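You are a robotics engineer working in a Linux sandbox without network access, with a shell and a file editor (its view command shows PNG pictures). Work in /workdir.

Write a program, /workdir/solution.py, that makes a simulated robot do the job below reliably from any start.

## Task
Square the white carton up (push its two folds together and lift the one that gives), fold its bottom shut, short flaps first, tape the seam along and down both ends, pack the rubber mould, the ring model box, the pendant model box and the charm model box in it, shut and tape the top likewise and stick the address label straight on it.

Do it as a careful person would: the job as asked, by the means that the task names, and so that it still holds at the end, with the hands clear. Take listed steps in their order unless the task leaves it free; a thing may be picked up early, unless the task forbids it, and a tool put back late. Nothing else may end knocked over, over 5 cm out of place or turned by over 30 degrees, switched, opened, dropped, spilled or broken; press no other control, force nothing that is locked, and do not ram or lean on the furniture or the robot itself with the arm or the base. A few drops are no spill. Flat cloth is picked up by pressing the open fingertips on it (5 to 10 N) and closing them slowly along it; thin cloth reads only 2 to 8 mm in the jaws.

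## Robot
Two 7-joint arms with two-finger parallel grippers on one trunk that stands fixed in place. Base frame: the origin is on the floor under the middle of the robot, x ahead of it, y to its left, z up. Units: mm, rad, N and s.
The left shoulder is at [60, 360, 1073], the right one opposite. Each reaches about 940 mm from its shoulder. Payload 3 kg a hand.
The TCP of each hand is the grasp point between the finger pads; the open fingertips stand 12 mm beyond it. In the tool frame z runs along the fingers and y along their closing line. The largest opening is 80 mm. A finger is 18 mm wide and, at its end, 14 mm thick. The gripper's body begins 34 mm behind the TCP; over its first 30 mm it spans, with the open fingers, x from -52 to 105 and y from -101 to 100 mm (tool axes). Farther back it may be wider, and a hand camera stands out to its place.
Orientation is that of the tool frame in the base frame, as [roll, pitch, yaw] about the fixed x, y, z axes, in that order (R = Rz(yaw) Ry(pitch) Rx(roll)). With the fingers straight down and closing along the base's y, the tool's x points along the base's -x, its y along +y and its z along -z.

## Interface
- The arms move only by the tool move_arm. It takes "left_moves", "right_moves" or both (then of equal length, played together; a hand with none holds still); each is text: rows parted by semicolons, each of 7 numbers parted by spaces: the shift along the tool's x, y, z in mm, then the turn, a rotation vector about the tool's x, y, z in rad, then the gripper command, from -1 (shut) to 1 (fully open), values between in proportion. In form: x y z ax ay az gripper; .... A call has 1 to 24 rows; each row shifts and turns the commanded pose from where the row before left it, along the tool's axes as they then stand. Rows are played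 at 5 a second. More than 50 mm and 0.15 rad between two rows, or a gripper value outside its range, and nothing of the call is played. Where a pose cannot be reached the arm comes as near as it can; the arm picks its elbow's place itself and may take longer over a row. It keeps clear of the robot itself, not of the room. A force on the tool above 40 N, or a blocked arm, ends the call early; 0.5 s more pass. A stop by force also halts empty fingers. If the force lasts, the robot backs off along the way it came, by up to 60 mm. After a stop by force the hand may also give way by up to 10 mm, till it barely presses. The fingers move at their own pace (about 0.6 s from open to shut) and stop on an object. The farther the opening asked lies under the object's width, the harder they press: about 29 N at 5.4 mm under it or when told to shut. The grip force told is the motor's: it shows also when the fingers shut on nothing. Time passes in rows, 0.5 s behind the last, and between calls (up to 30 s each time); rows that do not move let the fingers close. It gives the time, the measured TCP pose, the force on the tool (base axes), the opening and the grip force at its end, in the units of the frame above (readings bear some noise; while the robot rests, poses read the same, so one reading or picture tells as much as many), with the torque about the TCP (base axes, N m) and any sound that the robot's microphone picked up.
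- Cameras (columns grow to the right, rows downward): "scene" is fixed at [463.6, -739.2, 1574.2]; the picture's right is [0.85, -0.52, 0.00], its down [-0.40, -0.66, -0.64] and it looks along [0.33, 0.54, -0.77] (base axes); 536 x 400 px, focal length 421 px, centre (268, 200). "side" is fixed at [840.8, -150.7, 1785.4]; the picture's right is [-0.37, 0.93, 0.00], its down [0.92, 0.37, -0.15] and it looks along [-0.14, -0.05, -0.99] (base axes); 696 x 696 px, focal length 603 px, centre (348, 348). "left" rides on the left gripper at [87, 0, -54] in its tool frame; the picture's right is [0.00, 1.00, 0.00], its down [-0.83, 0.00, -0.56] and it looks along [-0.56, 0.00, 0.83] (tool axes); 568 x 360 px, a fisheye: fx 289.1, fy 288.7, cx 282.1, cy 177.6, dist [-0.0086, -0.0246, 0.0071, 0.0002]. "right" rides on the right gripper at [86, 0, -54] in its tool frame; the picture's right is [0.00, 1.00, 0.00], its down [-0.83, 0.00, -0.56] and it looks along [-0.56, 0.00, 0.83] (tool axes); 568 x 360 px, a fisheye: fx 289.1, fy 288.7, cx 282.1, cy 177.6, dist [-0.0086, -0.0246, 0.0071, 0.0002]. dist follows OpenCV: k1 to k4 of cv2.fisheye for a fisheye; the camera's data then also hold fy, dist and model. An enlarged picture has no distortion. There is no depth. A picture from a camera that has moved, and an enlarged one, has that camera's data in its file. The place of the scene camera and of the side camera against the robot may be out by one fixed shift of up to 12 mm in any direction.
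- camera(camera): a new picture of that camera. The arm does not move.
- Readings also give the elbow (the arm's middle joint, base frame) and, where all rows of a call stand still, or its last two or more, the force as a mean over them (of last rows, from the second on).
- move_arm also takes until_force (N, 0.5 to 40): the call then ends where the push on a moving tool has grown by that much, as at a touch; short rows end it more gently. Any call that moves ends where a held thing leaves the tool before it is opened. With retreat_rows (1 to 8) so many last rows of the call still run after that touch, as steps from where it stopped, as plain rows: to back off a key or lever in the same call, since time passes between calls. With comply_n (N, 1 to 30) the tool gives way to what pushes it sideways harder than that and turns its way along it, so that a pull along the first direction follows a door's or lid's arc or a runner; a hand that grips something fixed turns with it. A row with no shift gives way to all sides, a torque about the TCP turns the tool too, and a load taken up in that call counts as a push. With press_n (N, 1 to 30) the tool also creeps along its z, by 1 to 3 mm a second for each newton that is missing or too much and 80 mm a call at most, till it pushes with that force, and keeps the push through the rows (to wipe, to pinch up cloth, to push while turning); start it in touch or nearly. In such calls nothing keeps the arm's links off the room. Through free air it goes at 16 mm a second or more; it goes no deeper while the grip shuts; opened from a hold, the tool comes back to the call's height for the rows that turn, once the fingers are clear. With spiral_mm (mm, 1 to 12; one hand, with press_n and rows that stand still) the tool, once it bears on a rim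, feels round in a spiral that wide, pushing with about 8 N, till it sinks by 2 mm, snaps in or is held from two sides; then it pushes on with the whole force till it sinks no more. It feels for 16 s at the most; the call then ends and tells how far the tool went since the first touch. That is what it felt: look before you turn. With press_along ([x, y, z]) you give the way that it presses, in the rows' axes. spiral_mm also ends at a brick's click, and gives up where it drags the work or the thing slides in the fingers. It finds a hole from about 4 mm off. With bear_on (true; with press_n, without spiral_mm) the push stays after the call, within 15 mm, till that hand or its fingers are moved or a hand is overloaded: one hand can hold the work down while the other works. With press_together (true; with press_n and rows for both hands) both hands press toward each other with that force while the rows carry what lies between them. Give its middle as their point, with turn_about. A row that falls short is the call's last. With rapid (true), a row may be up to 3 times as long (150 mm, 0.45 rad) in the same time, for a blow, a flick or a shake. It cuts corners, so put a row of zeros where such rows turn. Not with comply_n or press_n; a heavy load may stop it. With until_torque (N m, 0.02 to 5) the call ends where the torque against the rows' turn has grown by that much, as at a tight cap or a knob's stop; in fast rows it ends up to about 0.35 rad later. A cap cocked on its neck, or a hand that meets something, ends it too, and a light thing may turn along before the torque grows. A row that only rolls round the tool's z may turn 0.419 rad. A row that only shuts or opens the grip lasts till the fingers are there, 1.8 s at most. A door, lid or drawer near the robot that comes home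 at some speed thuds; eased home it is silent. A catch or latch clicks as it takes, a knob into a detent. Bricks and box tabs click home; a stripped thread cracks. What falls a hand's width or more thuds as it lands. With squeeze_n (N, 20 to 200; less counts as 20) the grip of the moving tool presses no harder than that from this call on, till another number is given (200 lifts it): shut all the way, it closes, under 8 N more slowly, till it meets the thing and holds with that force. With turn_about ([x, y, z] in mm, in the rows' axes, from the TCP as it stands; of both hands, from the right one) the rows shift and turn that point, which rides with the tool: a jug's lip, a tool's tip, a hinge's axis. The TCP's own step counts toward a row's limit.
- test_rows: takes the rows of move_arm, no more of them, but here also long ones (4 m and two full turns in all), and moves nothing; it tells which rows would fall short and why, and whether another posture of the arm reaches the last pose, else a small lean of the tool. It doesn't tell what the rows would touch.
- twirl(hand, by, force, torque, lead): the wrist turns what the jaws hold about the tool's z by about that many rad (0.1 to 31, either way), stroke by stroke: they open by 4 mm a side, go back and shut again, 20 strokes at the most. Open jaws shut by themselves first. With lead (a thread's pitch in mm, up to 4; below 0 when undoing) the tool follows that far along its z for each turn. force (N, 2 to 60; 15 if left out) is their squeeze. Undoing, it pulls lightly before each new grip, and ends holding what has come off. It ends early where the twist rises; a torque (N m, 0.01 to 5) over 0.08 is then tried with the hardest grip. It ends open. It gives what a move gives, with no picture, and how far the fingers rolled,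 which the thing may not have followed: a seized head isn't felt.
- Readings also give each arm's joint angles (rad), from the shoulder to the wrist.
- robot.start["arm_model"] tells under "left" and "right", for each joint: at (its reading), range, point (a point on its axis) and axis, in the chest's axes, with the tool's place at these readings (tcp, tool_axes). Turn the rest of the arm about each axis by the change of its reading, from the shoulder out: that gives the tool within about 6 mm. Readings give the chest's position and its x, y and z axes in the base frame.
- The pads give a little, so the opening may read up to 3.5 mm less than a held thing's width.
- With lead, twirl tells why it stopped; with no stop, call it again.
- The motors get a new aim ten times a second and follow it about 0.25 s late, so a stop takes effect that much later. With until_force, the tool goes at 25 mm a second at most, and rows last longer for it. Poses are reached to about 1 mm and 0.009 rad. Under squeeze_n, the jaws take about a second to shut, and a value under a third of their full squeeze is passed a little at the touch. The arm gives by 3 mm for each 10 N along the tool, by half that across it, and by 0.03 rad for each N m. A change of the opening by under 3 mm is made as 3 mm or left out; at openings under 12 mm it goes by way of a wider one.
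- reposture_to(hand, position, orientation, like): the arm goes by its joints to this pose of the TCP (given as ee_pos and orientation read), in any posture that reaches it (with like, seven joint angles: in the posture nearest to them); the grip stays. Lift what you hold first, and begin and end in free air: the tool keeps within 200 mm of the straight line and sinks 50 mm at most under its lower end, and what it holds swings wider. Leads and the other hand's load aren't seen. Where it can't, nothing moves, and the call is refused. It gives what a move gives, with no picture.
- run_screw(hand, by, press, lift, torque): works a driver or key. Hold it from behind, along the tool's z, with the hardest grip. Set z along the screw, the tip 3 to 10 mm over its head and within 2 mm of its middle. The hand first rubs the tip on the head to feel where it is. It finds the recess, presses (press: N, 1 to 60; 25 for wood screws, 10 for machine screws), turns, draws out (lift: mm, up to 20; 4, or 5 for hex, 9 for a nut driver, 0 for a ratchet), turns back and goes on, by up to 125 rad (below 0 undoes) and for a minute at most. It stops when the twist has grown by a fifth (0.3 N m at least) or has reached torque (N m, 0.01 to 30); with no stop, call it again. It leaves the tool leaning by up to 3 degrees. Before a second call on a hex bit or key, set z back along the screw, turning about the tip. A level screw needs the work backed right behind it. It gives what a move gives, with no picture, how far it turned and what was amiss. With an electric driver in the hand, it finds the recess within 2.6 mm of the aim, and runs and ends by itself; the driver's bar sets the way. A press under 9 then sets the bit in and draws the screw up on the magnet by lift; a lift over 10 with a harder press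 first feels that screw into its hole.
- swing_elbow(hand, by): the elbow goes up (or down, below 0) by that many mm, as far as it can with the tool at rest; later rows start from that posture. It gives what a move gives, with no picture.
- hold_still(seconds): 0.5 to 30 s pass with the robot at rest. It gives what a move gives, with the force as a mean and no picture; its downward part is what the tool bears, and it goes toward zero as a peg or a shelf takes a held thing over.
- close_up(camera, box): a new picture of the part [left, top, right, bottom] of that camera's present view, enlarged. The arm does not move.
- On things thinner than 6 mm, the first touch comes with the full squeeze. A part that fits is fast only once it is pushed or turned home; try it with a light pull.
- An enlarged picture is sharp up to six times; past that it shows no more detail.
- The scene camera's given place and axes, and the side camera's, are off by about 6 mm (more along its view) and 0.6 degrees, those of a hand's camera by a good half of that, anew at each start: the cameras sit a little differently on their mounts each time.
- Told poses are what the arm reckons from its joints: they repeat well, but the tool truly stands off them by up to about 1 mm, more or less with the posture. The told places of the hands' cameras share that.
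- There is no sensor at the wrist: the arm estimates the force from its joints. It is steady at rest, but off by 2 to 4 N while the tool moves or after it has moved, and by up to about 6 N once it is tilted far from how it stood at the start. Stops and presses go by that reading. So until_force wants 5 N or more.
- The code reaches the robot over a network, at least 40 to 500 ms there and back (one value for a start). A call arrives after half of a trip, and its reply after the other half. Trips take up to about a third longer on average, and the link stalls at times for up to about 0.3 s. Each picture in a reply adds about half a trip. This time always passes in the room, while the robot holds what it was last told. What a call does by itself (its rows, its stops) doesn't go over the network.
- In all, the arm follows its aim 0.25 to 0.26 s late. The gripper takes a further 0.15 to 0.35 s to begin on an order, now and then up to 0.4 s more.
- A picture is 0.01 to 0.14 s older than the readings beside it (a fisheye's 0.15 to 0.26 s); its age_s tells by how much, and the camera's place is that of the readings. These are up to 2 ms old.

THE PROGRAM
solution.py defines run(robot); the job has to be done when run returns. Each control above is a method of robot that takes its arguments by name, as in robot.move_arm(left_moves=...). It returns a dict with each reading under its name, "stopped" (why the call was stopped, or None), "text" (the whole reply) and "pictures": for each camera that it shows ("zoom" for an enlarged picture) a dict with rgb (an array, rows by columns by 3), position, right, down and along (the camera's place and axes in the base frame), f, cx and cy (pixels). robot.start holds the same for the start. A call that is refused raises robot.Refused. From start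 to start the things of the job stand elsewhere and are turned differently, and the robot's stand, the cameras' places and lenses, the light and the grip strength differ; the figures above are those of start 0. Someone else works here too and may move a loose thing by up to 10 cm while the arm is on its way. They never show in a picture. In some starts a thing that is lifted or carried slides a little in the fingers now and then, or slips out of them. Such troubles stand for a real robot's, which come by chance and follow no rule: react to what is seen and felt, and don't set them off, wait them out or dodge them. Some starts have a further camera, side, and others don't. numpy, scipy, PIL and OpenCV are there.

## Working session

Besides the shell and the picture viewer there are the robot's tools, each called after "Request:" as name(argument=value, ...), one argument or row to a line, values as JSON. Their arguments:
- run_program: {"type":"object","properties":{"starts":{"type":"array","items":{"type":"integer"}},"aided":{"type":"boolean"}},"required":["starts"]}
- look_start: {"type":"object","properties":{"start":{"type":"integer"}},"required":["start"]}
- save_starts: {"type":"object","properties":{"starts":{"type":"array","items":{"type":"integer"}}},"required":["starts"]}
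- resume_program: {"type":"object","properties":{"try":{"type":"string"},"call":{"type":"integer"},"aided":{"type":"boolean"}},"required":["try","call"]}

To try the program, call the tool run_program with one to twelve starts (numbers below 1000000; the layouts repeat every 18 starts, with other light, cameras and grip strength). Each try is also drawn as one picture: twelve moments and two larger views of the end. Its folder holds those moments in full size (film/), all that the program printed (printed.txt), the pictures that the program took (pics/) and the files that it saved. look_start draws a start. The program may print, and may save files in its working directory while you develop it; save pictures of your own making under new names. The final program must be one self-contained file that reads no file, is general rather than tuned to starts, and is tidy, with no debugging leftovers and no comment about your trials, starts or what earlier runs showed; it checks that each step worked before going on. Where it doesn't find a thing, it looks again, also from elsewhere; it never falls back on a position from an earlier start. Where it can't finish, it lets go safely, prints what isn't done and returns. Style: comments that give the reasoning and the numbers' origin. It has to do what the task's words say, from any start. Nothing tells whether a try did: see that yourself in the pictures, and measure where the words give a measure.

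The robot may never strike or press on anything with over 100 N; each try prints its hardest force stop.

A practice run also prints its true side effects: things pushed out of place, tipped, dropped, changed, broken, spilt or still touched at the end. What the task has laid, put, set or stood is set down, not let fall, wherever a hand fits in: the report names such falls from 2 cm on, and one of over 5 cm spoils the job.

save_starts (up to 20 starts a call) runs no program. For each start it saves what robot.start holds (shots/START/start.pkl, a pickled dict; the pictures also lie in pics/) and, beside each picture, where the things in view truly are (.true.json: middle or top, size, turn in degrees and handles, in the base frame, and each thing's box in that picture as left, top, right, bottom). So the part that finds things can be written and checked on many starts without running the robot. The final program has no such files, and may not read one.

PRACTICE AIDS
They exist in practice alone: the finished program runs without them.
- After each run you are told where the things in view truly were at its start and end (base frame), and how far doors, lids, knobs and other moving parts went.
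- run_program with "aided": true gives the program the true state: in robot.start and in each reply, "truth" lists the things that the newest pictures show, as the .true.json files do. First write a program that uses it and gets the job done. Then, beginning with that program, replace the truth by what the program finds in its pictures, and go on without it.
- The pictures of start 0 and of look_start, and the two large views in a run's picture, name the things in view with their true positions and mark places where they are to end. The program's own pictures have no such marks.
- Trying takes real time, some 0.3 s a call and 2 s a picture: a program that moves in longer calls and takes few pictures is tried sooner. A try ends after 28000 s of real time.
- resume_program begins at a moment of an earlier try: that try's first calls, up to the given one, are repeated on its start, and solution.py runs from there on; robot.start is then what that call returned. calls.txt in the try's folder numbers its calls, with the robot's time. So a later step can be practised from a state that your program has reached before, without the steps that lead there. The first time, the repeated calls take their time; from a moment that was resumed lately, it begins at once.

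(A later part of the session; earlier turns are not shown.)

```bash
cd /workdir; cat src/a_geom.py src/b_arm.py
```

```text
from contextlib import suppress
from copy import copy

import cv2
import numpy as np
from scipy.ndimage import gaussian_filter1d
from scipy.optimize import least_squares
from scipy.spatial.transform import Rotation
from scipy.special import expit, softmax

X, Y, Z = np.eye(3)
HANDS = ("left", "right")
OTHER = {"left": "right", "right": "left"}


class Trouble(Exception):
    """A step did not do what it should."""


# ---------------------------------------------------------------- geometry
# Lengths are in mm and angles in degrees; only joint angles are in rad.

def vec(*values):
    return np.array(values, float)


def sin(angle):
    return np.sin(np.radians(angle))


def cos(angle):
    return np.cos(np.radians(angle))


def norm(v):
    return np.linalg.norm(v, axis=-1)


def unit(v):
    return v / (norm(v)[..., None] + 1e-12)


def heading(v):
    return np.degrees(np.arctan2(v[1], v[0]))


def wrap(angle, period=360):
    return (angle + period / 2) % period - period / 2


def turn(axis, angle):
    return Rotation.from_rotvec(unit(axis) * np.radians(angle)).as_matrix()


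def rotvec(R):
    return Rotation.from_matrix(R).as_rotvec()


def axes(z, y):
    """Tool axes with the fingers along z and their closing line along y."""
    return np.column_stack([np.cross(y, z), y, z])


def lean(toward, tilt):
    """Fingers down, then tilted toward a level direction, closing across it.

    The hand camera trails; a negative tilt with the opposite direction puts it ahead.
    """
    return axes(toward * sin(tilt) - Z * cos(tilt), np.cross(Z, toward))


class Pose:
    """A frame. pose @ other composes it with a frame, or maps points out of it."""

    def __init__(self, p, R=np.eye(3)):
        self.p, self.R = np.asarray(p, float), R

    def __matmul__(self, other):
        if isinstance(other, Pose):
            return Pose(self @ other.p, self.R @ other.R)
        if isinstance(other, list):
            return [self @ each for each in other]
        return other @ self.R.T + self.p

    def __add__(self, shift):
        return Pose(self.p + shift, self.R)

    def back(self, distance):
        """The same pose drawn back along its own z."""
        return self + -distance * self.R[:, 2]

    def inverse(self):
        return Pose(-self.p @ self.R, self.R.T)

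    def gap(self, other):
        """Distance (mm) and turn (rad) to another pose."""
        return vec(norm(other.p - self.p), norm(rotvec(self.R.T @ other.R)))

    def toward(self, other, share):
        part = Rotation.from_rotvec(share * rotvec(self.R.T @ other.R)).as_matrix()
        return Pose(self.p + share * (other.p - self.p), self.R @ part)

    @property
    def yaw(self):
        return heading(self.R[:, 0])


def spot(x, y, z, yaw=0.0):
    """The frame of a thing that stands upright."""
    return Pose(vec(x, y, z), turn(Z, yaw))


def stacked(poses):
    return np.array([pose.p for pose in poses]), np.array([pose.R for pose in poses])


def subdivide(paths, step, angle):
    """Cuts paths of equal length into equally many steps of at most so many mm and rad."""
    fine = [path[:1] for path in paths]
    for i in range(1, len(paths[0])):
        count = int(max(max(path[i - 1].gap(path[i]) / (step, angle)) for path in paths)) + 1
        for path, out in zip(paths, fine):
            out += [path[i - 1].toward(path[i], (k + 1) / count) for k in range(count)]
    return fine


CORNERS = np.array([(x, y, z) for x in (0, 1) for y in (0, 1) for z in (0, 1)])
EDGES = np.array([(a, a | bit) for a in range(8) for bit in (1, 2, 4) if not a & bit])


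def boxes(*spans):
    """A shape: the eight corners each of boxes given as x from, to, y from, to, z from, to."""
    return np.array([np.where(CORNERS, span[1::2], span[::2]) for span in spans], float)


def brick(length, width, height):
    return boxes((-length / 2, length / 2, -width / 2, width / 2, 0, height))


def disc(radius):
    """A twelve-sided plate, as six strips across it."""
    return np.vstack([spot(0, 0, -1, yaw) @ brick(2 * radius, 0.536 * radius, 1) for yaw in range(0, 180, 30)])


def filled(shape):
    """A shape as balls (centre and radius) of no size, at most 35 mm apart."""
    points = []
    for corners in shape:
        sides = corners[[4, 2, 1]] - corners[0]
        shares = np.meshgrid(*[np.linspace(0, 1, int(side / 35) + 2) for side in norm(sides)])
        points.append(corners[0] + np.reshape(shares, (3, -1)).T @ sides)
    return np.insert(np.vstack(points), 3, 0, axis=1)


def clearance(balls, shape):
    """Least gap between balls (..., n, 4) and the boxes of a shape."""
    least = np.full(balls.shape[:-2], 1e3)
    for corners in shape:
        sides = corners[[4, 2, 1]] - corners[0]
        beyond = np.abs((balls[..., :3] - corners.mean(0)) @ unit(sides).T) - norm(sides) / 2
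        away = norm(np.maximum(beyond, 0)) + np.minimum(beyond.max(-1), 0)
        least = np.minimum(least, (away - balls[..., 3]).min(-1, initial=1e3))
    return least


def distances(points, shape):
    return clearance(np.insert(points, 3, 0, axis=-1)[..., None, :], shape)


def carried(p, R, balls):
    """Balls given in a frame, for each of several places (p, R) of that frame."""
    centres = balls[:, :3] @ np.swapaxes(R, -1, -2) + p[..., None, :]
    return np.concatenate([centres, np.broadcast_to(balls[:, 3:], centres.shape[:-1] + (1,))], -1)


# ---------------------------------------------------------------- the arms

# The gripper as balls in its tool frame, from its stated outline: palm, the palm's corners,
# the block on its back, camera, guiding grip, wrist, and the fingers half open.
HAND_BALLS = np.array(
    [(0, y, -68, 32) for y in (-70, -35, 0, 35, 70)]
    + [(0, y, z, 19) for y in (-86, 86) for z in (-51, -88)]
    + [(-36, 0, -58, 24), (92, 0, -63, 21), (-42, 42, -135, 25)]
    + [(0, 0, z, 48) for z in (-125, -165, -205, -250)]
    + [(0, y, z, 10) for y in (-35, 35) for z in (2, -20)], float)
OPEN_HAND = np.vstack([HAND_BALLS[:-4], [(0, y * k, z, 10) for y, z in ((46, 4), (54, -20)) for k in (-1, 1)]])


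def room_for(poses):
    """What a hand and its wrist take up at some poses, with a margin, as boxes."""
    return [pose @ boxes((-85, 85, -85, 85, -340, -40))[0] for pose in poses]


class Arm:
    """Kinematics of one arm, for many postures at once.

    The robot follows rows with the least joint motion, so a path is only as good as the
    posture it starts in. This model plays paths through in advance to choose that posture.
    """

    def __init__(self, start, hand):
        model = start["arm_model"][hand]
        chest = Pose(start["chest position"], np.array(start["chest axes"]).T)
        self.zero = np.array(model["at"])
        self.low, self.high = np.array(model["range"]).T
        self.points = chest @ np.array(model["point"])
        self.axes = unit(np.array(model["axis"]) @ chest.R.T)
        self.cross = np.array([np.cross(np.eye(3), axis) for axis in self.axes])
        tool_axes = Rotation.from_matrix(np.array(model["tool_axes"]).T).as_matrix()
        self.tool = chest @ Pose(model["tcp"], tool_axes)
        self.shoulder = self.points[1]
        self.side = np.sign(self.shoulder[1])

    def forward(self, q):
        """Tool place and axes, joint points and joint axes for postures q (n, 7)."""
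        R, shift = np.tile(np.eye(3), (len(q), 1, 1)), np.zeros((len(q), 3))
        points, joint_axes = np.empty((2, len(q), 7, 3))
        for i, cross in enumerate(self.cross):
            points[:, i], joint_axes[:, i] = R @ self.points[i] + shift, R @ self.axes[i]
            a = (q[:, i] - self.zero[i])[:, None, None]
            R = R @ (np.eye(3) + np.sin(a) * cross + (1 - np.cos(a)) * (cross @ cross))
            shift = points[:, i] - R @ self.points[i]
        return R @ self.tool.p + shift, R @ self.tool.R, points, joint_axes

    def follow(self, q, p, R, steps, stops=True):
        """Moves postures to tool poses by damped least squares; gives them with their ease.

        Ease is the least room, in rad or the like, before anything limits the arm.
        With stops, a joint halts 0.1 rad short of its end and the others take over.
        """
        free = np.ones(q.shape, bool)
        for _ in range(steps):
            at, turned, points, joint_axes = self.forward(q)
            # Metres and rad, with a rad of the tool counted as 0.3 m.
            error = np.hstack([(p - at) / 1000, 0.3 * rotvec(R @ turned.transpose(0, 2, 1))])
            J = np.dstack([np.cross(joint_axes, at[:, None] - points) / 1000, 0.3 * joint_axes])
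            J *= free[:, :, None]
            square = J.transpose(0, 2, 1) @ J + 1e-5 * np.eye(6)
            change = (J @ np.linalg.solve(square, error[:, :, None]))[:, :, 0]
            q = q + change * 0.4 / np.maximum(np.abs(change).max(1, keepdims=True), 0.4)
            if stops:
                free &= (q > self.low + 0.1) & (q < self.high - 0.1)
                q = np.clip(q, self.low + 0.1, self.high - 0.1)
        elbow = points[:, 3] - self.shoulder
        room = np.column_stack([
            np.minimum(q - self.low, self.high - q),
            np.maximum(q[:, 3] - 0.47, 0) ** 2 - 0.01,            # reach to spare, in 100 mm
            8 * np.sqrt(np.linalg.eigvalsh(square)[:, 0]) - 0.1,  # singular postures
            (elbow[:, 2] + 170) / 300,                            # elbow near the table
            (elbow[:, 1] * self.side + 240) / 300,                # elbow near the other arm
            np.where(norm(error) > 0.003, -1, 1)])
        return q, room.min(1)

    def balls(self, q, load=None):
        """Hand, load, wrist housing, forearm and upper arm as balls, for postures q.

        The housing reaches 125 mm along the sixth joint's axis, toward the other arm.
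        """
        p, R, points, joint_axes = self.forward(q)
        held = HAND_BALLS if load is None else np.vstack([HAND_BALLS, load])
        housing = points[:, 5:6] - self.side * joint_axes[:, 5:6] * vec(-20, 30, 80)[:, None]
        links = np.hstack([np.linspace(points[:, 5], points[:, 3], 6, axis=1)[:, 1:],
                           np.linspace(points[:, 2], points[:, 1], 4, axis=1)])
        return np.hstack([carried(p, R, held), np.insert(housing, 3, 49, axis=2), np.insert(links, 3, 60, axis=2)])

    def play(self, q, p, R, blocks, work):
        """Plays paths (one for each posture) through; gives the least ease along each.

        A gap of 50 mm between forearm and room counts as much as a rad at a joint.
        work is a further obstacle, given in the frame of each path's start.
        """
        ease = np.full(len(q), 1.0)
        for i in range(p.shape[1]):
            q, now = self.follow(q, p[:, i], R[:, i], 4)
            forearm = self.balls(q)[:, -12:-4]
            gap = clearance(forearm, blocks)
            forearm[..., :3] = (forearm[..., :3] - p[:, :1]) @ R[:, 0]
            gap = np.minimum(gap, clearance(forearm, work))
            ease = np.minimum(ease, np.minimum(now, gap / 50))
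        return ease

    def postures(self, paths, blocks, tries, like=None, work=()):
        """For each of several equally long paths, the best starting posture and its ease."""
        seeds = np.random.default_rng(0).uniform(
            [-1.5, -0.8, -1.5, 1, -2.5, 0, -3.4], [1.5, 1.4, 1.5, 2.8, 2.5, 3, 1.9], (tries, 7))
        if like is not None:
            seeds[0] = like
        p = np.repeat([[pose.p for pose in path] for path in paths], tries, axis=0)
        R = np.repeat([[pose.R for pose in path] for path in paths], tries, axis=0)
        q = self.follow(np.tile(seeds, (len(paths), 1)), p[:, 0], R[:, 0], 18, False)[0]
        middle = (self.low + self.high) / 2
        q, ease = self.follow(middle + wrap(q - middle, 2 * np.pi), p[:, 0], R[:, 0], 4)
        fit = ease > 0
        if fit.any():
            ease[fit] = self.play(q[fit], p[fit], R[fit], blocks, work)
        # Past 0.45 more ease buys nothing, so the shorter way there decides.
        score = ease if like is None else np.minimum(ease, 0.45) - 0.02 * norm(q - like)
        best = score.reshape(-1, tries).argmax(1) + tries * np.arange(len(paths))
        return q[best], ease[best]


class Rig:
    """The two arms, commanded by poses in the base frame."""

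    def __init__(self, robot):
        self.robot = robot
        self.arms = {hand: Arm(robot.start, hand) for hand in HANDS}
        self.reading = robot.start
        # Rows count from the commanded pose, which under load is not the measured one.
        self.aim = {hand: self.pose(hand) for hand in HANDS}
        self.jaws = {hand: self.opening(hand) for hand in HANDS}
        self.load = {hand: None for hand in HANDS}
        self.room = {}
        self.sounds = []

    def pose(self, hand):
        R = Rotation.from_euler("xyz", self.reading[hand + "_orientation"]).as_matrix()
        return Pose(self.reading[hand + "_ee_pos"], R)

    def force(self, hand):
        return vec(*self.reading[hand + "_force"])

    def opening(self, hand):
        return self.reading[hand + "_opening"]

    def joints(self, hand):
        return vec(*self.reading[hand + "_joint angles"])

    def obstacles(self, *ignored):
        return [box for name, shape in self.room.items() if name not in ignored for box in shape]

    def note(self, reading):
        self.reading = reading
        if reading.get("heard"):
            self.sounds.append(str(reading["heard"]))

    def heard(self, sound):
        return any(sound in each for each in self.sounds)

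    def row(self, hand, pose):
        change = self.aim[hand].inverse() @ pose
        self.aim[hand] = pose
        numbers = [*change.p, *rotvec(change.R), np.clip(self.jaws[hand] / 40 - 1, -1, 1)]
        return " ".join("%.4f" % number for number in numbers)

    def move(self, paths, step=40, angle=0.14, rest=0, **options):
        """Plays each hand's list of poses, together, at so many mm and rad a row.

        Tells whether a touch that was asked for (until_force) ended it.
        """
        fine = subdivide([[self.aim[hand]] + path for hand, path in paths.items()], step, angle)
        fine = [path[1:] + path[-1:] * rest for path in fine]
        for first in range(0, len(fine[0]), 24):
            rows = {hand + "_moves": ";".join(self.row(hand, pose) for pose in path[first:first + 24])
                    for hand, path in zip(paths, fine)}
            self.note(self.robot.move_arm(**rows, **options))
            stop = self.reading["stopped"]
            short = [hand for hand in paths if hand + " hand out of" in self.reading["text"]]
            # A stop leaves both hands at their measured poses.
            for hand in (HANDS if stop else short):
                self.aim[hand] = self.pose(hand)
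            if stop and "until_force" in options:
                return True
            if stop or short:
                raise Trouble(stop or "the %s arm did not reach its pose" % short[0])
        return False

    def go(self, hand, path, **options):
        return self.move({hand: path if isinstance(path, list) else [path]}, **options)

    def shift(self, hand, by, **options):
        return self.go(hand, self.aim[hand] + by, **options)

    def touch(self, hand, by, force=6):
        """Moves by at most so much, until the hand meets something; gives where it did."""
        if not self.shift(hand, by, step=2, until_force=force):
            raise Trouble("the %s hand did not feel what it went for" % hand)
        return self.pose(hand)

    def bear(self, hand, force, along=-Z, most=20):
        """Presses on, by so many mm at most, till the push has grown by about that force; gives the shift.

        The arm gives 0.35 mm or more for each newton, so these steps don't overshoot.
        """
        start, idle = self.aim[hand].p, self.force(hand)
        while norm(self.aim[hand].p - start) < most:
            missing = force + (self.force(hand) - idle) @ along
            if missing < 0.2 * force:
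                return self.aim[hand].p - start
            self.shift(hand, 0.35 * missing * along, step=2.5)
        raise Trouble("the %s hand found nothing to bear on" % hand)

    def grip(self, hand, opening, **options):
        """Jaws that snap onto a hard thing may jolt the arm into a stop, so they get a second go."""
        if opening != self.jaws[hand]:
            self.jaws[hand], pose = opening, self.aim[hand]
            try:
                self.go(hand, pose, **options)
            except Trouble:
                self.go(hand, pose, **options)

    def other_arm(self, hand):
        other = OTHER[hand]
        return self.arms[other].balls(self.joints(other)[None], self.load[other])

    def gaps(self, hand, q):
        """For postures q, the least room to spare; the robot wants 50 mm between its arms."""
        mine, theirs = self.arms[hand].balls(q, self.load[hand]), self.other_arm(hand)

        def between(a, b):
            a, b = a[:, :, None], b[:, None]
            return (norm(a[..., :3] - b[..., :3]) - a[..., 3] - b[..., 3]).min((1, 2))

        return np.min([clearance(mine, self.obstacles()), between(mine, theirs) - 50,
                       between(mine[:, :-12], mine[:, -4:]) - 20], axis=0)

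    def routes(self, hand, goal):
        """Joint paths to a posture, straight or by way of one other, best first."""
        arm, here = self.arms[hand], self.joints(hand)
        wanted = min(50, self.gaps(hand, np.array([here, goal])).min() - 5)
        spread = np.linspace(0, 0.9, 120)[:, None] * np.random.default_rng(0).normal(size=(120, 7))
        found = []
        for via in np.clip((here + goal) / 2 + spread, arm.low + 0.1, arm.high - 0.1):
            q = np.vstack([np.linspace(here, via, 16), np.linspace(via, goal, 16)])
            gap = self.gaps(hand, q).min()
            if gap >= wanted and via[3] > 0.7:
                yield [here, via, goal] if found else [here, goal]
            found.append((gap, via))
        gap, via = max(found, key=lambda each: each[0])
        if gap > min(15, wanted):
            yield [here, via, goal]

    def travel(self, hand, *paths, beside=()):
        """Goes through free air to the start of a path, in the posture that suits the path.

        Of several paths, the earlier the better, it takes one that comes easy; gives that path.
        The posture leaves room for the other hand at the poses beside.
        """
        here = self.joints(hand)
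        q, ease = self.arms[hand].postures(subdivide(paths, 25, 0.08), self.obstacles() + room_for(beside),
                                           max(24, 96 // len(paths)), here)
        ease = np.minimum(ease, self.gaps(hand, q) / 100)
        if ease.max() <= 0:
            raise Trouble("the %s arm cannot reach its work" % hand)
        score = np.minimum(ease, 0.3) - 0.02 * norm(q - here) - np.linspace(0, 0.2, len(paths))
        best = np.where(ease > 0, score, -np.inf).argmax()
        self.assume(hand, q[best])
        self.go(hand, paths[best][0])
        return paths[best]

    def assume(self, hand, goal):
        for _ in range(4):
            for route in self.routes(hand, goal):
                # The robot plans long joint moves by itself, in wide swings; hops of at most
                # 0.8 rad go straight, so they stay on the route that was checked.
                hops = [q for a, b in zip(route, route[1:])
                        for q in np.linspace(a, b, int(np.abs(b - a).max() / 0.8) + 2)[1:]]
                done = 0
                while done < len(hops) and self.hop(hand, hops[done]):
                    done += 1
                if done == len(hops):
                    return
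                if done:
                    break
        raise Trouble("the %s arm found no free way" % hand)

    def hop(self, hand, q):
        p, R = self.arms[hand].forward(q[None])[:2]
        try:
            self.note(self.robot.reposture_to(
                hand=hand, position=p[0].tolist(), like=q.tolist(),
                orientation=Rotation.from_matrix(R[0]).as_euler("xyz").tolist()))
        except self.robot.Refused:
            return False
        self.aim[hand] = self.pose(hand)
        if self.reading["stopped"]:
            raise Trouble(self.reading["stopped"])
        return True

    def park(self, hand):
        """Takes a hand up and aside, out of the other's way and view."""
        aside = Pose(vec(420, self.arms[hand].side * 500 - 120, 1180), lean(X, 0))
        if norm(self.aim[hand].p - aside.p) > 10:
            self.travel(hand, [aside])
```

```bash
cd /workdir; cat src/d_paths.py src/f_sites.py
```

```text
# ---------------------------------------------------------------- hand paths
# Each is given in the frame of the thing worked on, so that the same path serves to choose
# a place for the work and to do it. The squared carton's frame lies amid its walls, x along
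# its length (away from the robot), y to the left, z up.

LENGTH, WIDTH, BOARD, FLAP = 210, 150, 3.5, 76      # inside; the wall creases are inside, too
LONG_CREASE, SHORT_CREASE = 48, 44.5                # the flaps' creases, from the walls' middle
RIM = LONG_CREASE + FLAP                            # the edge of an upright long flap
LID = LONG_CREASE + BOARD / 2                       # the outside of a shut end
OUTER = vec(LENGTH / 2 + BOARD, WIDTH / 2 + BOARD)  # the outside of the walls
FLAT = LENGTH + WIDTH + 1                           # fold to fold, as delivered
FOLDED = 30                                         # a flap that rests farther in has been folded
TIP = 12                                            # fingertips beyond the TCP
SIDE = {"left": 1, "right": -1}


def fingertips(point, toward, tilt):
    """A leaning hand whose lowest fingertip edge (the tips are 18 wide) is at a height."""
    return Pose(point + 9 * abs(sin(tilt)) * Z, lean(toward, tilt)).back(TIP)


def before(grasp):
    """Short of a grasp, where the hand's camera sees the whole thing; a raised camera needs less distance."""
    return grasp + (45 - 95 * max(grasp.R[2, 0], 0)) * grasp.R[:, 0] * (1, 1, 0) + 100 * Z


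def dragging(height):
    """Ways to bear on the middle of the flat or shut carton. Only upright pads grip card."""
    return [fingertips(height * Z, toward, 0) for toward in (Y, X, -Y, -X)]


def pinching(upper):
    """Ways to take the open carton by a long flap that is still upright, 15 mm below its edge."""
    return [Pose(vec(0, (2 - k) * (OUTER[1] - BOARD / 2), LONG_CREASE)
                 + (FLAP - 15) * vec(0, (k - 2) * sin(upper[k]), cos(upper[k])), lean(toward, 0))
            for toward in (X, -X) for k in (3, 1) if upper[k] < FOLDED]


SLIDE = 80      # the carton slides along as it opens, which leaves both hands room at its ends
OPENING = (0, 2, 8, 8.3, 8.6, 9, 10, 12, 14, 16, 20, *range(24, 91, 6))


def squaring(hand, angle):
    """A hand on its fold of the carton opened by an angle (frame: under the flat carton's middle).

    The right fingers lean, so that the fold rides on them and can turn. The squeeze of
    10 mm (20 N) makes the carton open rather than lift, and is eased once it has. From
    54 degrees on the wall bears on the block on the left hand's back instead; that hand
    rises a little faster than the wall, which would else wedge under it.
    """
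    squeeze = np.interp(angle, [0, 2, 8, 9, 16, 40, 66, 90], [0, 3, 3, 10, 10, 3, 5, 3]) * X
    fold = (np.interp(angle, [20, 72], [0, SLIDE]) - FLAT / 2) * X
    wall = X * cos(angle) + Z * sin(angle)
    proud = BOARD * sin(angle) * X
    if hand == "right":
        foot = vec(LENGTH + 7, 0, np.interp(angle, [0, 2, 20, 60], [15, 10, 10, 13]))
        return Pose(fold + foot + WIDTH * wall + proud - squeeze, lean(-X, -15))
    R = lean(X, np.clip((angle - 50) / 4, 0, 10))
    if angle < 54:
        return Pose(fold + vec(-9, 0, np.interp(angle, [36, 42, 48], [15, 16, 20])) + squeeze, R)
    return Pose(fold + 8 * Z + 66 * wall - proud + squeeze - R @ vec(-46, 0, -38), R)


def beside_fold(hand, height):
    return squaring(hand, 0) + vec(-12 * SIDE[hand], 0, height)


LYING = Pose(vec(SLIDE + (LENGTH - FLAT) / 2, 0, OUTER[1]), turn(X, 90))    # where squaring leaves it


def locking():
    """The left hand folds in the near short flap of the lying carton.

    The hand is nearly level, with the upper long flap between palm and camera, and turns
    toward the opening so that the palm stays off the wall's edge. The push of 4 N could swing
    the light carton round, so the fingertip also drags it down onto the bench.
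    """
    path = []
    for angle in range(-20, 111, 10):
        R = turn(X, -90) @ lean(-turn(Z, np.clip(angle / 2, 15, 47)) @ X, -82)
        corner = vec(-OUTER[0], 25 - angle / 10, SHORT_CREASE) + 48 * vec(sin(angle), 0, cos(angle))
        path.append(Pose(corner - R @ vec(0, -14, TIP), R))
    return [path[0].back(15) + 170 * Y, path[0].back(15)] + path


def rolled(carton, axis, angle, shape):
    """A carton's pose turned about a level axis through it, and resting on the bench again."""
    turned = Pose(carton.p, turn(axis, angle) @ carton.R)
    return turned + ((carton @ shape)[..., 2].min() - (turned @ shape)[..., 2].min()) * Z


def rolling(hand, carton, axis, angle, shape, grasp):
    """One of two level hands that take the carton between them and roll its top away.

    axis points to the left hand, grasp is that hand's point on the carton. The cameras start
    underneath, as only then the wrists have half a turn to go. The hands rock on their
    fingertips by 6 degrees to keep camera and wrist off the bench. 4.5 mm of squeeze a
    side make 9 N. Gives approach, carry and retreat.
    """
    inward, point = -SIDE[hand] * axis, carton.R @ grasp
    point = point - (point @ axis) * (axis + inward)
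    grip = carton.inverse() @ Pose(carton.p + point, axes(inward, np.cross(Z, inward)))

    def hold(roll, lift, gap):
        rocked = grip @ Pose(0 * Z, turn(Y, 6 * cos(roll)))
        return (rolled(carton, axis, roll, shape) @ rocked).back(TIP) + (lift * Z - gap * inward)

    return ([hold(0, 130, 45), hold(0, 0, 25), hold(0, 0, -4.5)],
            [hold(roll, 14, -4.5) for roll in range(0, angle + 1, 10)] + [hold(angle, 1, -4.5)],
            [hold(angle, 1, 25), hold(angle, 130, 45)])


def creasing(end, start=0):
    """The right hand folds a short flap (end: 1 far, -1 near) in from some angle to past level.

    Pushed on its face, a flap would slide the light carton away; so the pads bear on its
    edge and drag that round. The right long flap stands between palm and camera, and the
    camera's stalk over it limits the depth.
    """
    def at(angle, above):
        crease = vec(end * (OUTER[0] - BOARD / 2), -32, SHORT_CREASE)
        return fingertips(crease + FLAP * vec(-end * sin(angle), 0, cos(angle)) + above * Z, Y, -8)

    arc = [at(a, np.interp(a, [0, 50], [-6, -2])) for a in np.linspace(start, 103, 24)]
    return [at(start, 125 - FLAP * cos(start)), at(start, 8)] + arc + [at(90, 125)]


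def holding_short_flaps(gap=0):
    """The open right hand keeps both short flaps down, leaving the left long flap room.

    It comes down astride the gap between their edges, and follows the higher edge inward.
    """
    return [fingertips(vec(x * gap, y, SHORT_CREASE + z), Y, -8)
            for x, y, z in ((0, -32, 190), (1, -32, 95), (1, -34, 48), (-1.5, -38, 20), (-2, -42, -14))]


def folding(hand, start=0):
    """A hand drags the edge of the long flap on its side round by the ends of its pads.

    It presses by 7 mm, which makes 12 N. The left hand leans far, to leave the right one room;
    it nudges the carton by 5 mm, so that the edge is sure to lie amid its pads. Once the flap
    lies flat against the fingertips, their lower rim takes over. Gives approach, both halves
    of the fold, and the way back as the flap springs up.
    """
    inward, (tilt, nudge) = -SIDE[hand] * Y, (45, 5) if hand == "left" else (20, 1)

    def flap(angle):
        return Z * cos(angle) + inward * sin(angle)

    def at(angle, beyond, short=0):
        crease = LONG_CREASE * Z + (nudge - short - OUTER[1] + BOARD / 2) * inward
        rolled_on = np.interp(angle, [45, 90], [0, 1]) * Z - 9 * (flap(max(angle, 90 - tilt)) - flap(90 - tilt))
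        return Pose(crease + (FLAP + 1 + beyond) * flap(angle) + rolled_on, lean(inward, tilt)).back(TIP + 1)

    return ([at(-30, 125), at(start, 40, 20), at(start, 0, 4 * nudge), at(start, 0)],
            [at(a, -7) for a in np.linspace(start, 40, 10)], [at(a, -7) for a in range(45, 96, 5)],
            [at(a, -7) for a in range(90, 39, -10)] + [at(30, 45), at(-30, 125)])


def holding_long_flaps():
    """The left hand keeps both long flaps down at the near end, a pad on each."""
    return [fingertips(vec(-60, 0, LID + z), X, 12) for z in (115, 70, -6)]


def steadying():
    """The left hand gives way to the tape gun, then bears on the lid beside the seam."""
    return [fingertips(vec(-70, 0, LID + 70), X, 18), fingertips(vec(-60, 170, LID + 80), turn(Z, -40) @ X, 30)] + [
        fingertips(vec(-20, y, LID + z), -Y, 30) for y, z in ((130, 70), (55, 30), (55, 3))]


# The tape gun's frame lies at its roller, x from handle to nose, y toward the blade.
# The hand takes the handle as near the roller as it goes. A weak grip would let the nose sink,
# so the hand leans till its camera lies over the handle's end and stops that.
GUN_GRIP = Pose(vec(-184, 33, -3), lean(X, 14))
ROLLER = 12


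def gun_at(x, z, swing, twist=0):
    """The hand with the roller over the seam, the nose down, then swung toward the near end.

    A twist turns the hand on by itself, which presses the roller that way as a spring would.
    """
    nose = -Z * cos(swing) - X * sin(swing)
    hand = Pose(vec(x, 0, LID + z), np.column_stack([nose, np.cross(-Y, nose), -Y])) @ GUN_GRIP
    return Pose(hand.p, turn(Y, twist) @ hand.R)


def taping(onward):
    """The gun's way in parts: to the far wall, up it, onto the lid, along the seam in two
    stretches, round the near corner, down the near wall, the cut, and away.

    On the far wall the gun pries weak jaws apart, and only a growing twist keeps up the 4 N
    that the tape needs. At the corners the roller eases off, lest it catch on the edges. For
    the cut the gun swings back till its blade meets the wall. The hand comes back by 540 mm
    in all, nearly its whole reach, so between the stretches the carton may slide onward.
    """
    wall = OUTER[0] + ROLLER
    return [[gun_at(*k) + (i > 3) * onward * X for k in part] for i, part in enumerate((
        ((wall + 20, 105, 10), (wall + 20, 30, 10), (wall + 12, -60, 10)),
        ((wall, -60, 10, 4), (wall, -6, 10, 13)),
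        ((wall, -5, 10), (wall - 2, 12, 16), (105, 20, 24), (100, 10, 24), (88, 9, 20)),
        ((40, 9, 15),),
        ((40, 9, 15), (-20, 9, 0), (-100, 9, -15)),
        ((-108, 10, -18), (-117, 8, -42), (-wall, 0, -62), (-wall - 1, -10, -70)),
        ((5 - wall, -58, -70),),
        [(-wall - out, -58, swing) for out, swing in ((1, -45), (1, -41), (1, -38), (2, -35), (5, -34), (8, -34))],
        ((-wall - 25, -58, -35), (-wall - 25, 70, -20))))]


# The hand fits into the carton only at its middle, palm along it, and leaning so far that the
# camera tucks in under the wrist. Then it is 146 mm wide, with the TCP 21 mm from a long wall.
# Any deeper than DEEPEST the wrist would wedge against the other long flap.
STOOP, INSET, DEEPEST = 32, 21, -4
FLOOR = BOARD / 2 - LONG_CREASE


def holds(size, to_pack):
    """The ways to take one of the goods, the roomiest for the jaws first.

    To pack it, the leaning hand takes it by its very top, so that it will clear the wall by
    5 mm. The flat mould is held so that it dips, as it would else not reach the floor.
    Just to move it, the hand may turn a little from what is near, and lean till camera or block
    nears the bench. A thing on edge is best taken leaning so far that the hand can lay it flat.
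    """
    ways = [(toward, abs(size @ toward) / 2) for toward in (X, -X, Y, -Y)]
    if to_pack:
        dip = 16 if size[2] < 25 else 2
        inset = INSET - 5 - size[2] * sin(dip)
        return [Pose((half - inset) * toward + (size + 3) * Z, lean(toward, STOOP - dip)) for toward, half in ways]
    return [Pose((4 - half) * toward + (size - 12) * Z, lean(toward, 35)) for toward, half in ways[2:] if on_edge(size)] + [
        Pose(k * (half - 12) * toward + (size - 5 + abs(tilt) / 10) * Z, lean(turn(Z, askew) @ toward, tilt))
        for pair, askew in ((ways[:2], 0), (ways[2:], 0), (ways[:2], 15), (ways[:2], -15))
        for tilt in (0, -15, 15, -30, 25, -42) for k in (0, -1, 1) for toward, half in pair]


def on_edge(size):
    return size[2] > size[1]


def laid_flat(size, grasp):
    """A grasp on a thing on edge, in the frame of that thing as it will lie with the hand's side up."""
    up = -np.sign(grasp.R[1, 2]) * Y
    return Pose((size[2] * Z - size[1] * up) / 2, axes(up, X if size[2] > size[0] else Z)).inverse() @ grasp


def packing(side, height, aside=0):
    """The hand goes down along a long wall (1: left, -1: right) to a height over the floor.

    It sidesteps, so that load, camera and block each pass the flaps' edges with room to spare.
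    For the block it also stoops 6 degrees more, which makes it 7 mm narrower.
    """
    way = ((-7, 90, 0), (-7, 45, 0), (-7, 17, 0), (5, 11, 0), (5, -2, 0), (-4, -45, 6), (-4, -71, 6),
           (-3, -85, 0), (-3, max(FLOOR + height, DEEPEST) - RIM, 0))
    return [Pose(vec(0, side * (WIDTH / 2 - INSET + y + aside), RIM + z), lean(side * Y, STOOP + more))
            for y, z, more in way]


def holding_label(slope, above, ahead=0):
    """The left hand with the label's free end (label's frame; x away from that end).

    The first 38 mm stay straight in the jaws, sloping down to where the label bends.
    """
    R = axes(X * cos(slope) - Z * sin(slope), X * sin(slope) + Z * cos(slope))
    return Pose(vec(ahead - 19, 0, above), R).back(31)


def peeling():
    """The left hand goes round the label's free end and lifts it off; any flatter, its wrist might not reach."""
    return [holding_label(42, *k) for k in ((0, -25), (0, 0), (40, 0), (150, -30))]


def labelling():
    """The label's drooping end lands first and stays put while the rest comes down on the lid.
    Gives that way, and the way on which the jaws then slip off the glue."""
    return [[holding_label(*k) for k in part] for part in (
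        ((30, 140, 15), (30, 70, 15), (30, 50, 15), (33, 35, 6), (38, 20, 0), (45, 4, -3)),
        ((45, 9, -18), (45, 11, -40)))]


def dabbing(x, tilt=0):
    """The right hand comes down onto the label; leaning, it leaves the left one room."""
    return [fingertips(vec(x + (z - 4) * sin(tilt), 0, z), -X, tilt) for z in (90, 4)]


# ---------------------------------------------------------------- choosing where to work

OPEN, SHUT = np.zeros(4), np.full(4, 90.0)
# The two rolls. Their grasps are high enough for the cameras, which reach down by 100 mm.
STANDING_UP = (-X, 90, carton_shape(OPEN, OPEN), vec(-OUTER[0], 52, 10))
TURNING_OVER = (Y, 180, carton_shape(OPEN, SHUT), vec(0, OUTER[1], -10))
HANDLE = GUN_GRIP + vec(228.5, -33, 29)         # the hand on the lying gun
GUN_LOAD = filled(HANDLE.inverse() @ THINGS["gun"].bulk)
LABEL = spot(4, 34, LID)        # beside the seam, as the leaflet shows; laying it draws it back by 4 mm
OFFERED = spot(0, 0, 75)        # the label on its feeder
PEERING = viewpoint(vec(OUTER[0] + 95, -35, LID + 215), 160, 25)    # the right hand looks at the far wall
FIXED = ["leaflet", "feeder", "gun"]


def sparse(path):
    """A path without the poses that lie close behind another."""
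    kept = path[:1]
    for pose in path[1:]:
        if max(pose.gap(kept[-1]) / (30, 0.15)) > 1 or pose is path[-1]:
            kept.append(pose)
    return subdivide([kept], 60, 0.25)[0]


class Work:
    """What the hands do with the carton in one place: paths in its frame, the hardest first.

    yaws and depths are the headings and the span of x worth trying. During the first path
    the other hand is at the poses beside. swept are balls for what moves besides the hands.
    berth is the room that the goods have to leave round it all.
    """

    def __init__(self, yaws, paths, depths=(0, 800), beside=(), swept=(), berth=4, onward=0):
        self.yaws, self.depths, self.beside, self.berth, self.onward = yaws, depths, room_for(beside), berth, onward
        self.paths = [(hand, sparse(path)) for hand, path in paths]
        swept = [carried(*stacked(path), HAND_BALLS) for _, path in self.paths] + list(swept)
        balls = np.vstack([each.reshape(-1, 4) for each in swept])
        self.balls = balls[np.unique(np.round(balls / 20), axis=0, return_index=True)[1]]


def helping_to_tape(onward):
    hold = holding_long_flaps()
    return hold + [pose + onward * X for pose in hold[-1:] + steadying()]


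def sealing(onward):
    gun = sum(taping(onward), [])
    return Work(range(-32, 17, 4),
                [("right", gun), ("left", helping_to_tape(onward)),
                 ("right", creasing(1) + creasing(-1) + holding_short_flaps())]
                + [(hand, sum(folding(hand)[:3], [])) for hand in HANDS],
                (580 - onward, 740 - onward), holding_long_flaps(),
                [carried(*stacked(sparse(gun)), GUN_LOAD)]
                + [filled(carton_shape(OPEN, SHUT) + x * X) for x in range(0, onward + 1, 20)], onward=onward)


def tumbling(carton, axis, angle, shape, _):
    """What a carton sweeps as it is rolled."""
    return [filled(rolled(carton, axis, roll, shape) @ shape) for roll in range(0, angle + 1, 15)]


ERECTING = Work(
    range(-120, -69, 6),
    [(hand, sum(rolling(hand, LYING, *STANDING_UP), [])) for hand in HANDS] + [("left", LYING @ locking())]
    + [(hand, [beside_fold(hand, 0)] + [squaring(hand, a) for a in OPENING]) for hand in HANDS],
    swept=tumbling(LYING, *STANDING_UP))
SEALING = [sealing(onward) for onward in (0, 40, 80, 140, 200)]
FLIPPING = Work(
    range(-36, 25, 6),
    [(hand, sum(rolling(hand, spot(0, 0, 0), *TURNING_OVER), [])) for hand in HANDS] + [("right", [PEERING])],
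    swept=tumbling(spot(0, 0, 0), *TURNING_OVER))
FILLING = Work(range(-48, -11, 6), [("right", packing(side, 0)) for side in (-1, 1)], berth=70)
ADDRESSING = Work(
    range(-96, 1, 12),
    [("right", LABEL @ dabbing(40, 30)), ("left", LABEL @ sum(labelling(), [])),
     ("right", LABEL @ (dabbing(48) + dabbing(-48))), ("right", [PEERING])], beside=LABEL @ labelling()[1])


class Planner:
    """Chooses places for the carton that leave the arms ease and the other things alone."""

    def __init__(self, rig, eyes):
        self.rig, self.eyes = rig, eyes

    def gaps(self, poses, balls, names):
        """For balls carried to each of several upright poses, the gap to each of some things."""
        gaps, (p, R) = [np.full(len(poses), 1e3)], stacked(poses)
        for shape in [self.rig.room[name] for name in names if name in self.rig.room]:
            low = (poses[0] @ balls[:, :3])[:, 2] - balls[:, 3] < shape[..., 2].max() + 25
            gaps.append(np.concatenate([clearance(carried(p[i:i + 50], R[i:i + 50], balls[low]), shape)
                                        for i in range(0, len(p), 50)]))
        return np.array(gaps)

    def footing(self, poses):
        """How far the middle two thirds of the carton's outline keep from the bench's edge."""
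        return carried(*stacked(poses), filled(brick(170, 100, 1)))[..., 0].min(1) - self.eyes.front

    def ease(self, sites, shape, work, ease, least):
        """Cuts a guess of the ease at some sites down to that of the arms; 0 where it is under least."""
        for k, (hand, path) in enumerate(work.paths):
            hopeful = np.flatnonzero(ease > least)
            if len(hopeful):
                ease[hopeful] = np.minimum(ease[hopeful], self.rig.arms[hand].postures(
                    [sites[i] @ path for i in hopeful], self.rig.obstacles("carton", *GOODS), 24,
                    work=path[0].inverse() @ [*shape, *(() if k else work.beside)])[1])
        return np.where(ease > least, ease, 0)

    def site(self, start, shape, works, stuck):
        """The best of some ways to do a piece of work, and the best pose for it.

        25 mm of room count as much as 0.25 of ease; more is no use. Each of the goods in the
        way would have to be moved first, and so would the carton; that counts against a site.
        """
        best, score = None, -np.inf
        for work in works:
            sites = [start] + [spot(x, y, start.p[2], yaw) for y in range(-460, 41, 20) for yaw in work.yaws
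                               for x in np.arange(max(self.eyes.front + 70, work.depths[0]), work.depths[1], 15)]
            balls = np.vstack([filled(shape), work.balls])
            room = np.vstack([self.gaps(sites, balls, FIXED), self.gaps(sites, balls, stuck) - work.berth,
                              self.footing(sites) - 10]).min(0).clip(None, 25) / 100
            cost = 0.03 * (self.gaps(sites, balls, GOODS) < work.berth).sum(0) + np.array(
                [0.04 * (site is not start) + start.gap(site) @ (1e-4, 1e-2) for site in sites])
            order = np.argsort(cost - room)
            for batch in np.array_split(order, len(order) // 100 + 1):
                least = np.maximum(score + 0.01 + cost[batch], 0)
                ease = self.ease([sites[i] for i in batch], shape, work, room[batch], least)
                if ease.any():
                    i = np.where(ease > 0, ease - cost[batch], -np.inf).argmax()
                    best, score = (work, sites[batch[i]]), ease[i] - cost[batch[i]]
                    self.last = ease[i], room[batch[i]], cost[batch[i]], work.onward
        if not best:
            raise Trouble("the bench has no place with room and reach for the next step")
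        return best

    def slide(self, start, goal, shape, stuck):
        """A way for the carton over the bench, straight or by way of one other pose."""
        balls, ways = filled(shape), []
        spread = np.linspace(0, 1, 80)[:, None] * np.random.default_rng(0).normal(size=(80, 3))
        for x, y, yaw in spread * (80, 80, 30):
            way = subdivide([[start, start.toward(goal, 0.5) @ spot(x, y, 0, yaw), goal]], 25, 0.14)[0]
            room = self.gaps(way[1:], balls, FIXED + stuck).min()
            hit = (self.gaps(way[1:], balls, GOODS).min(1) < 4).sum()
            ways.append((min(room, self.footing(way).min(), 15) - 8 * hit - 0.2 * len(way), way))
        return max(ways, key=lambda each: each[0])[1]
```

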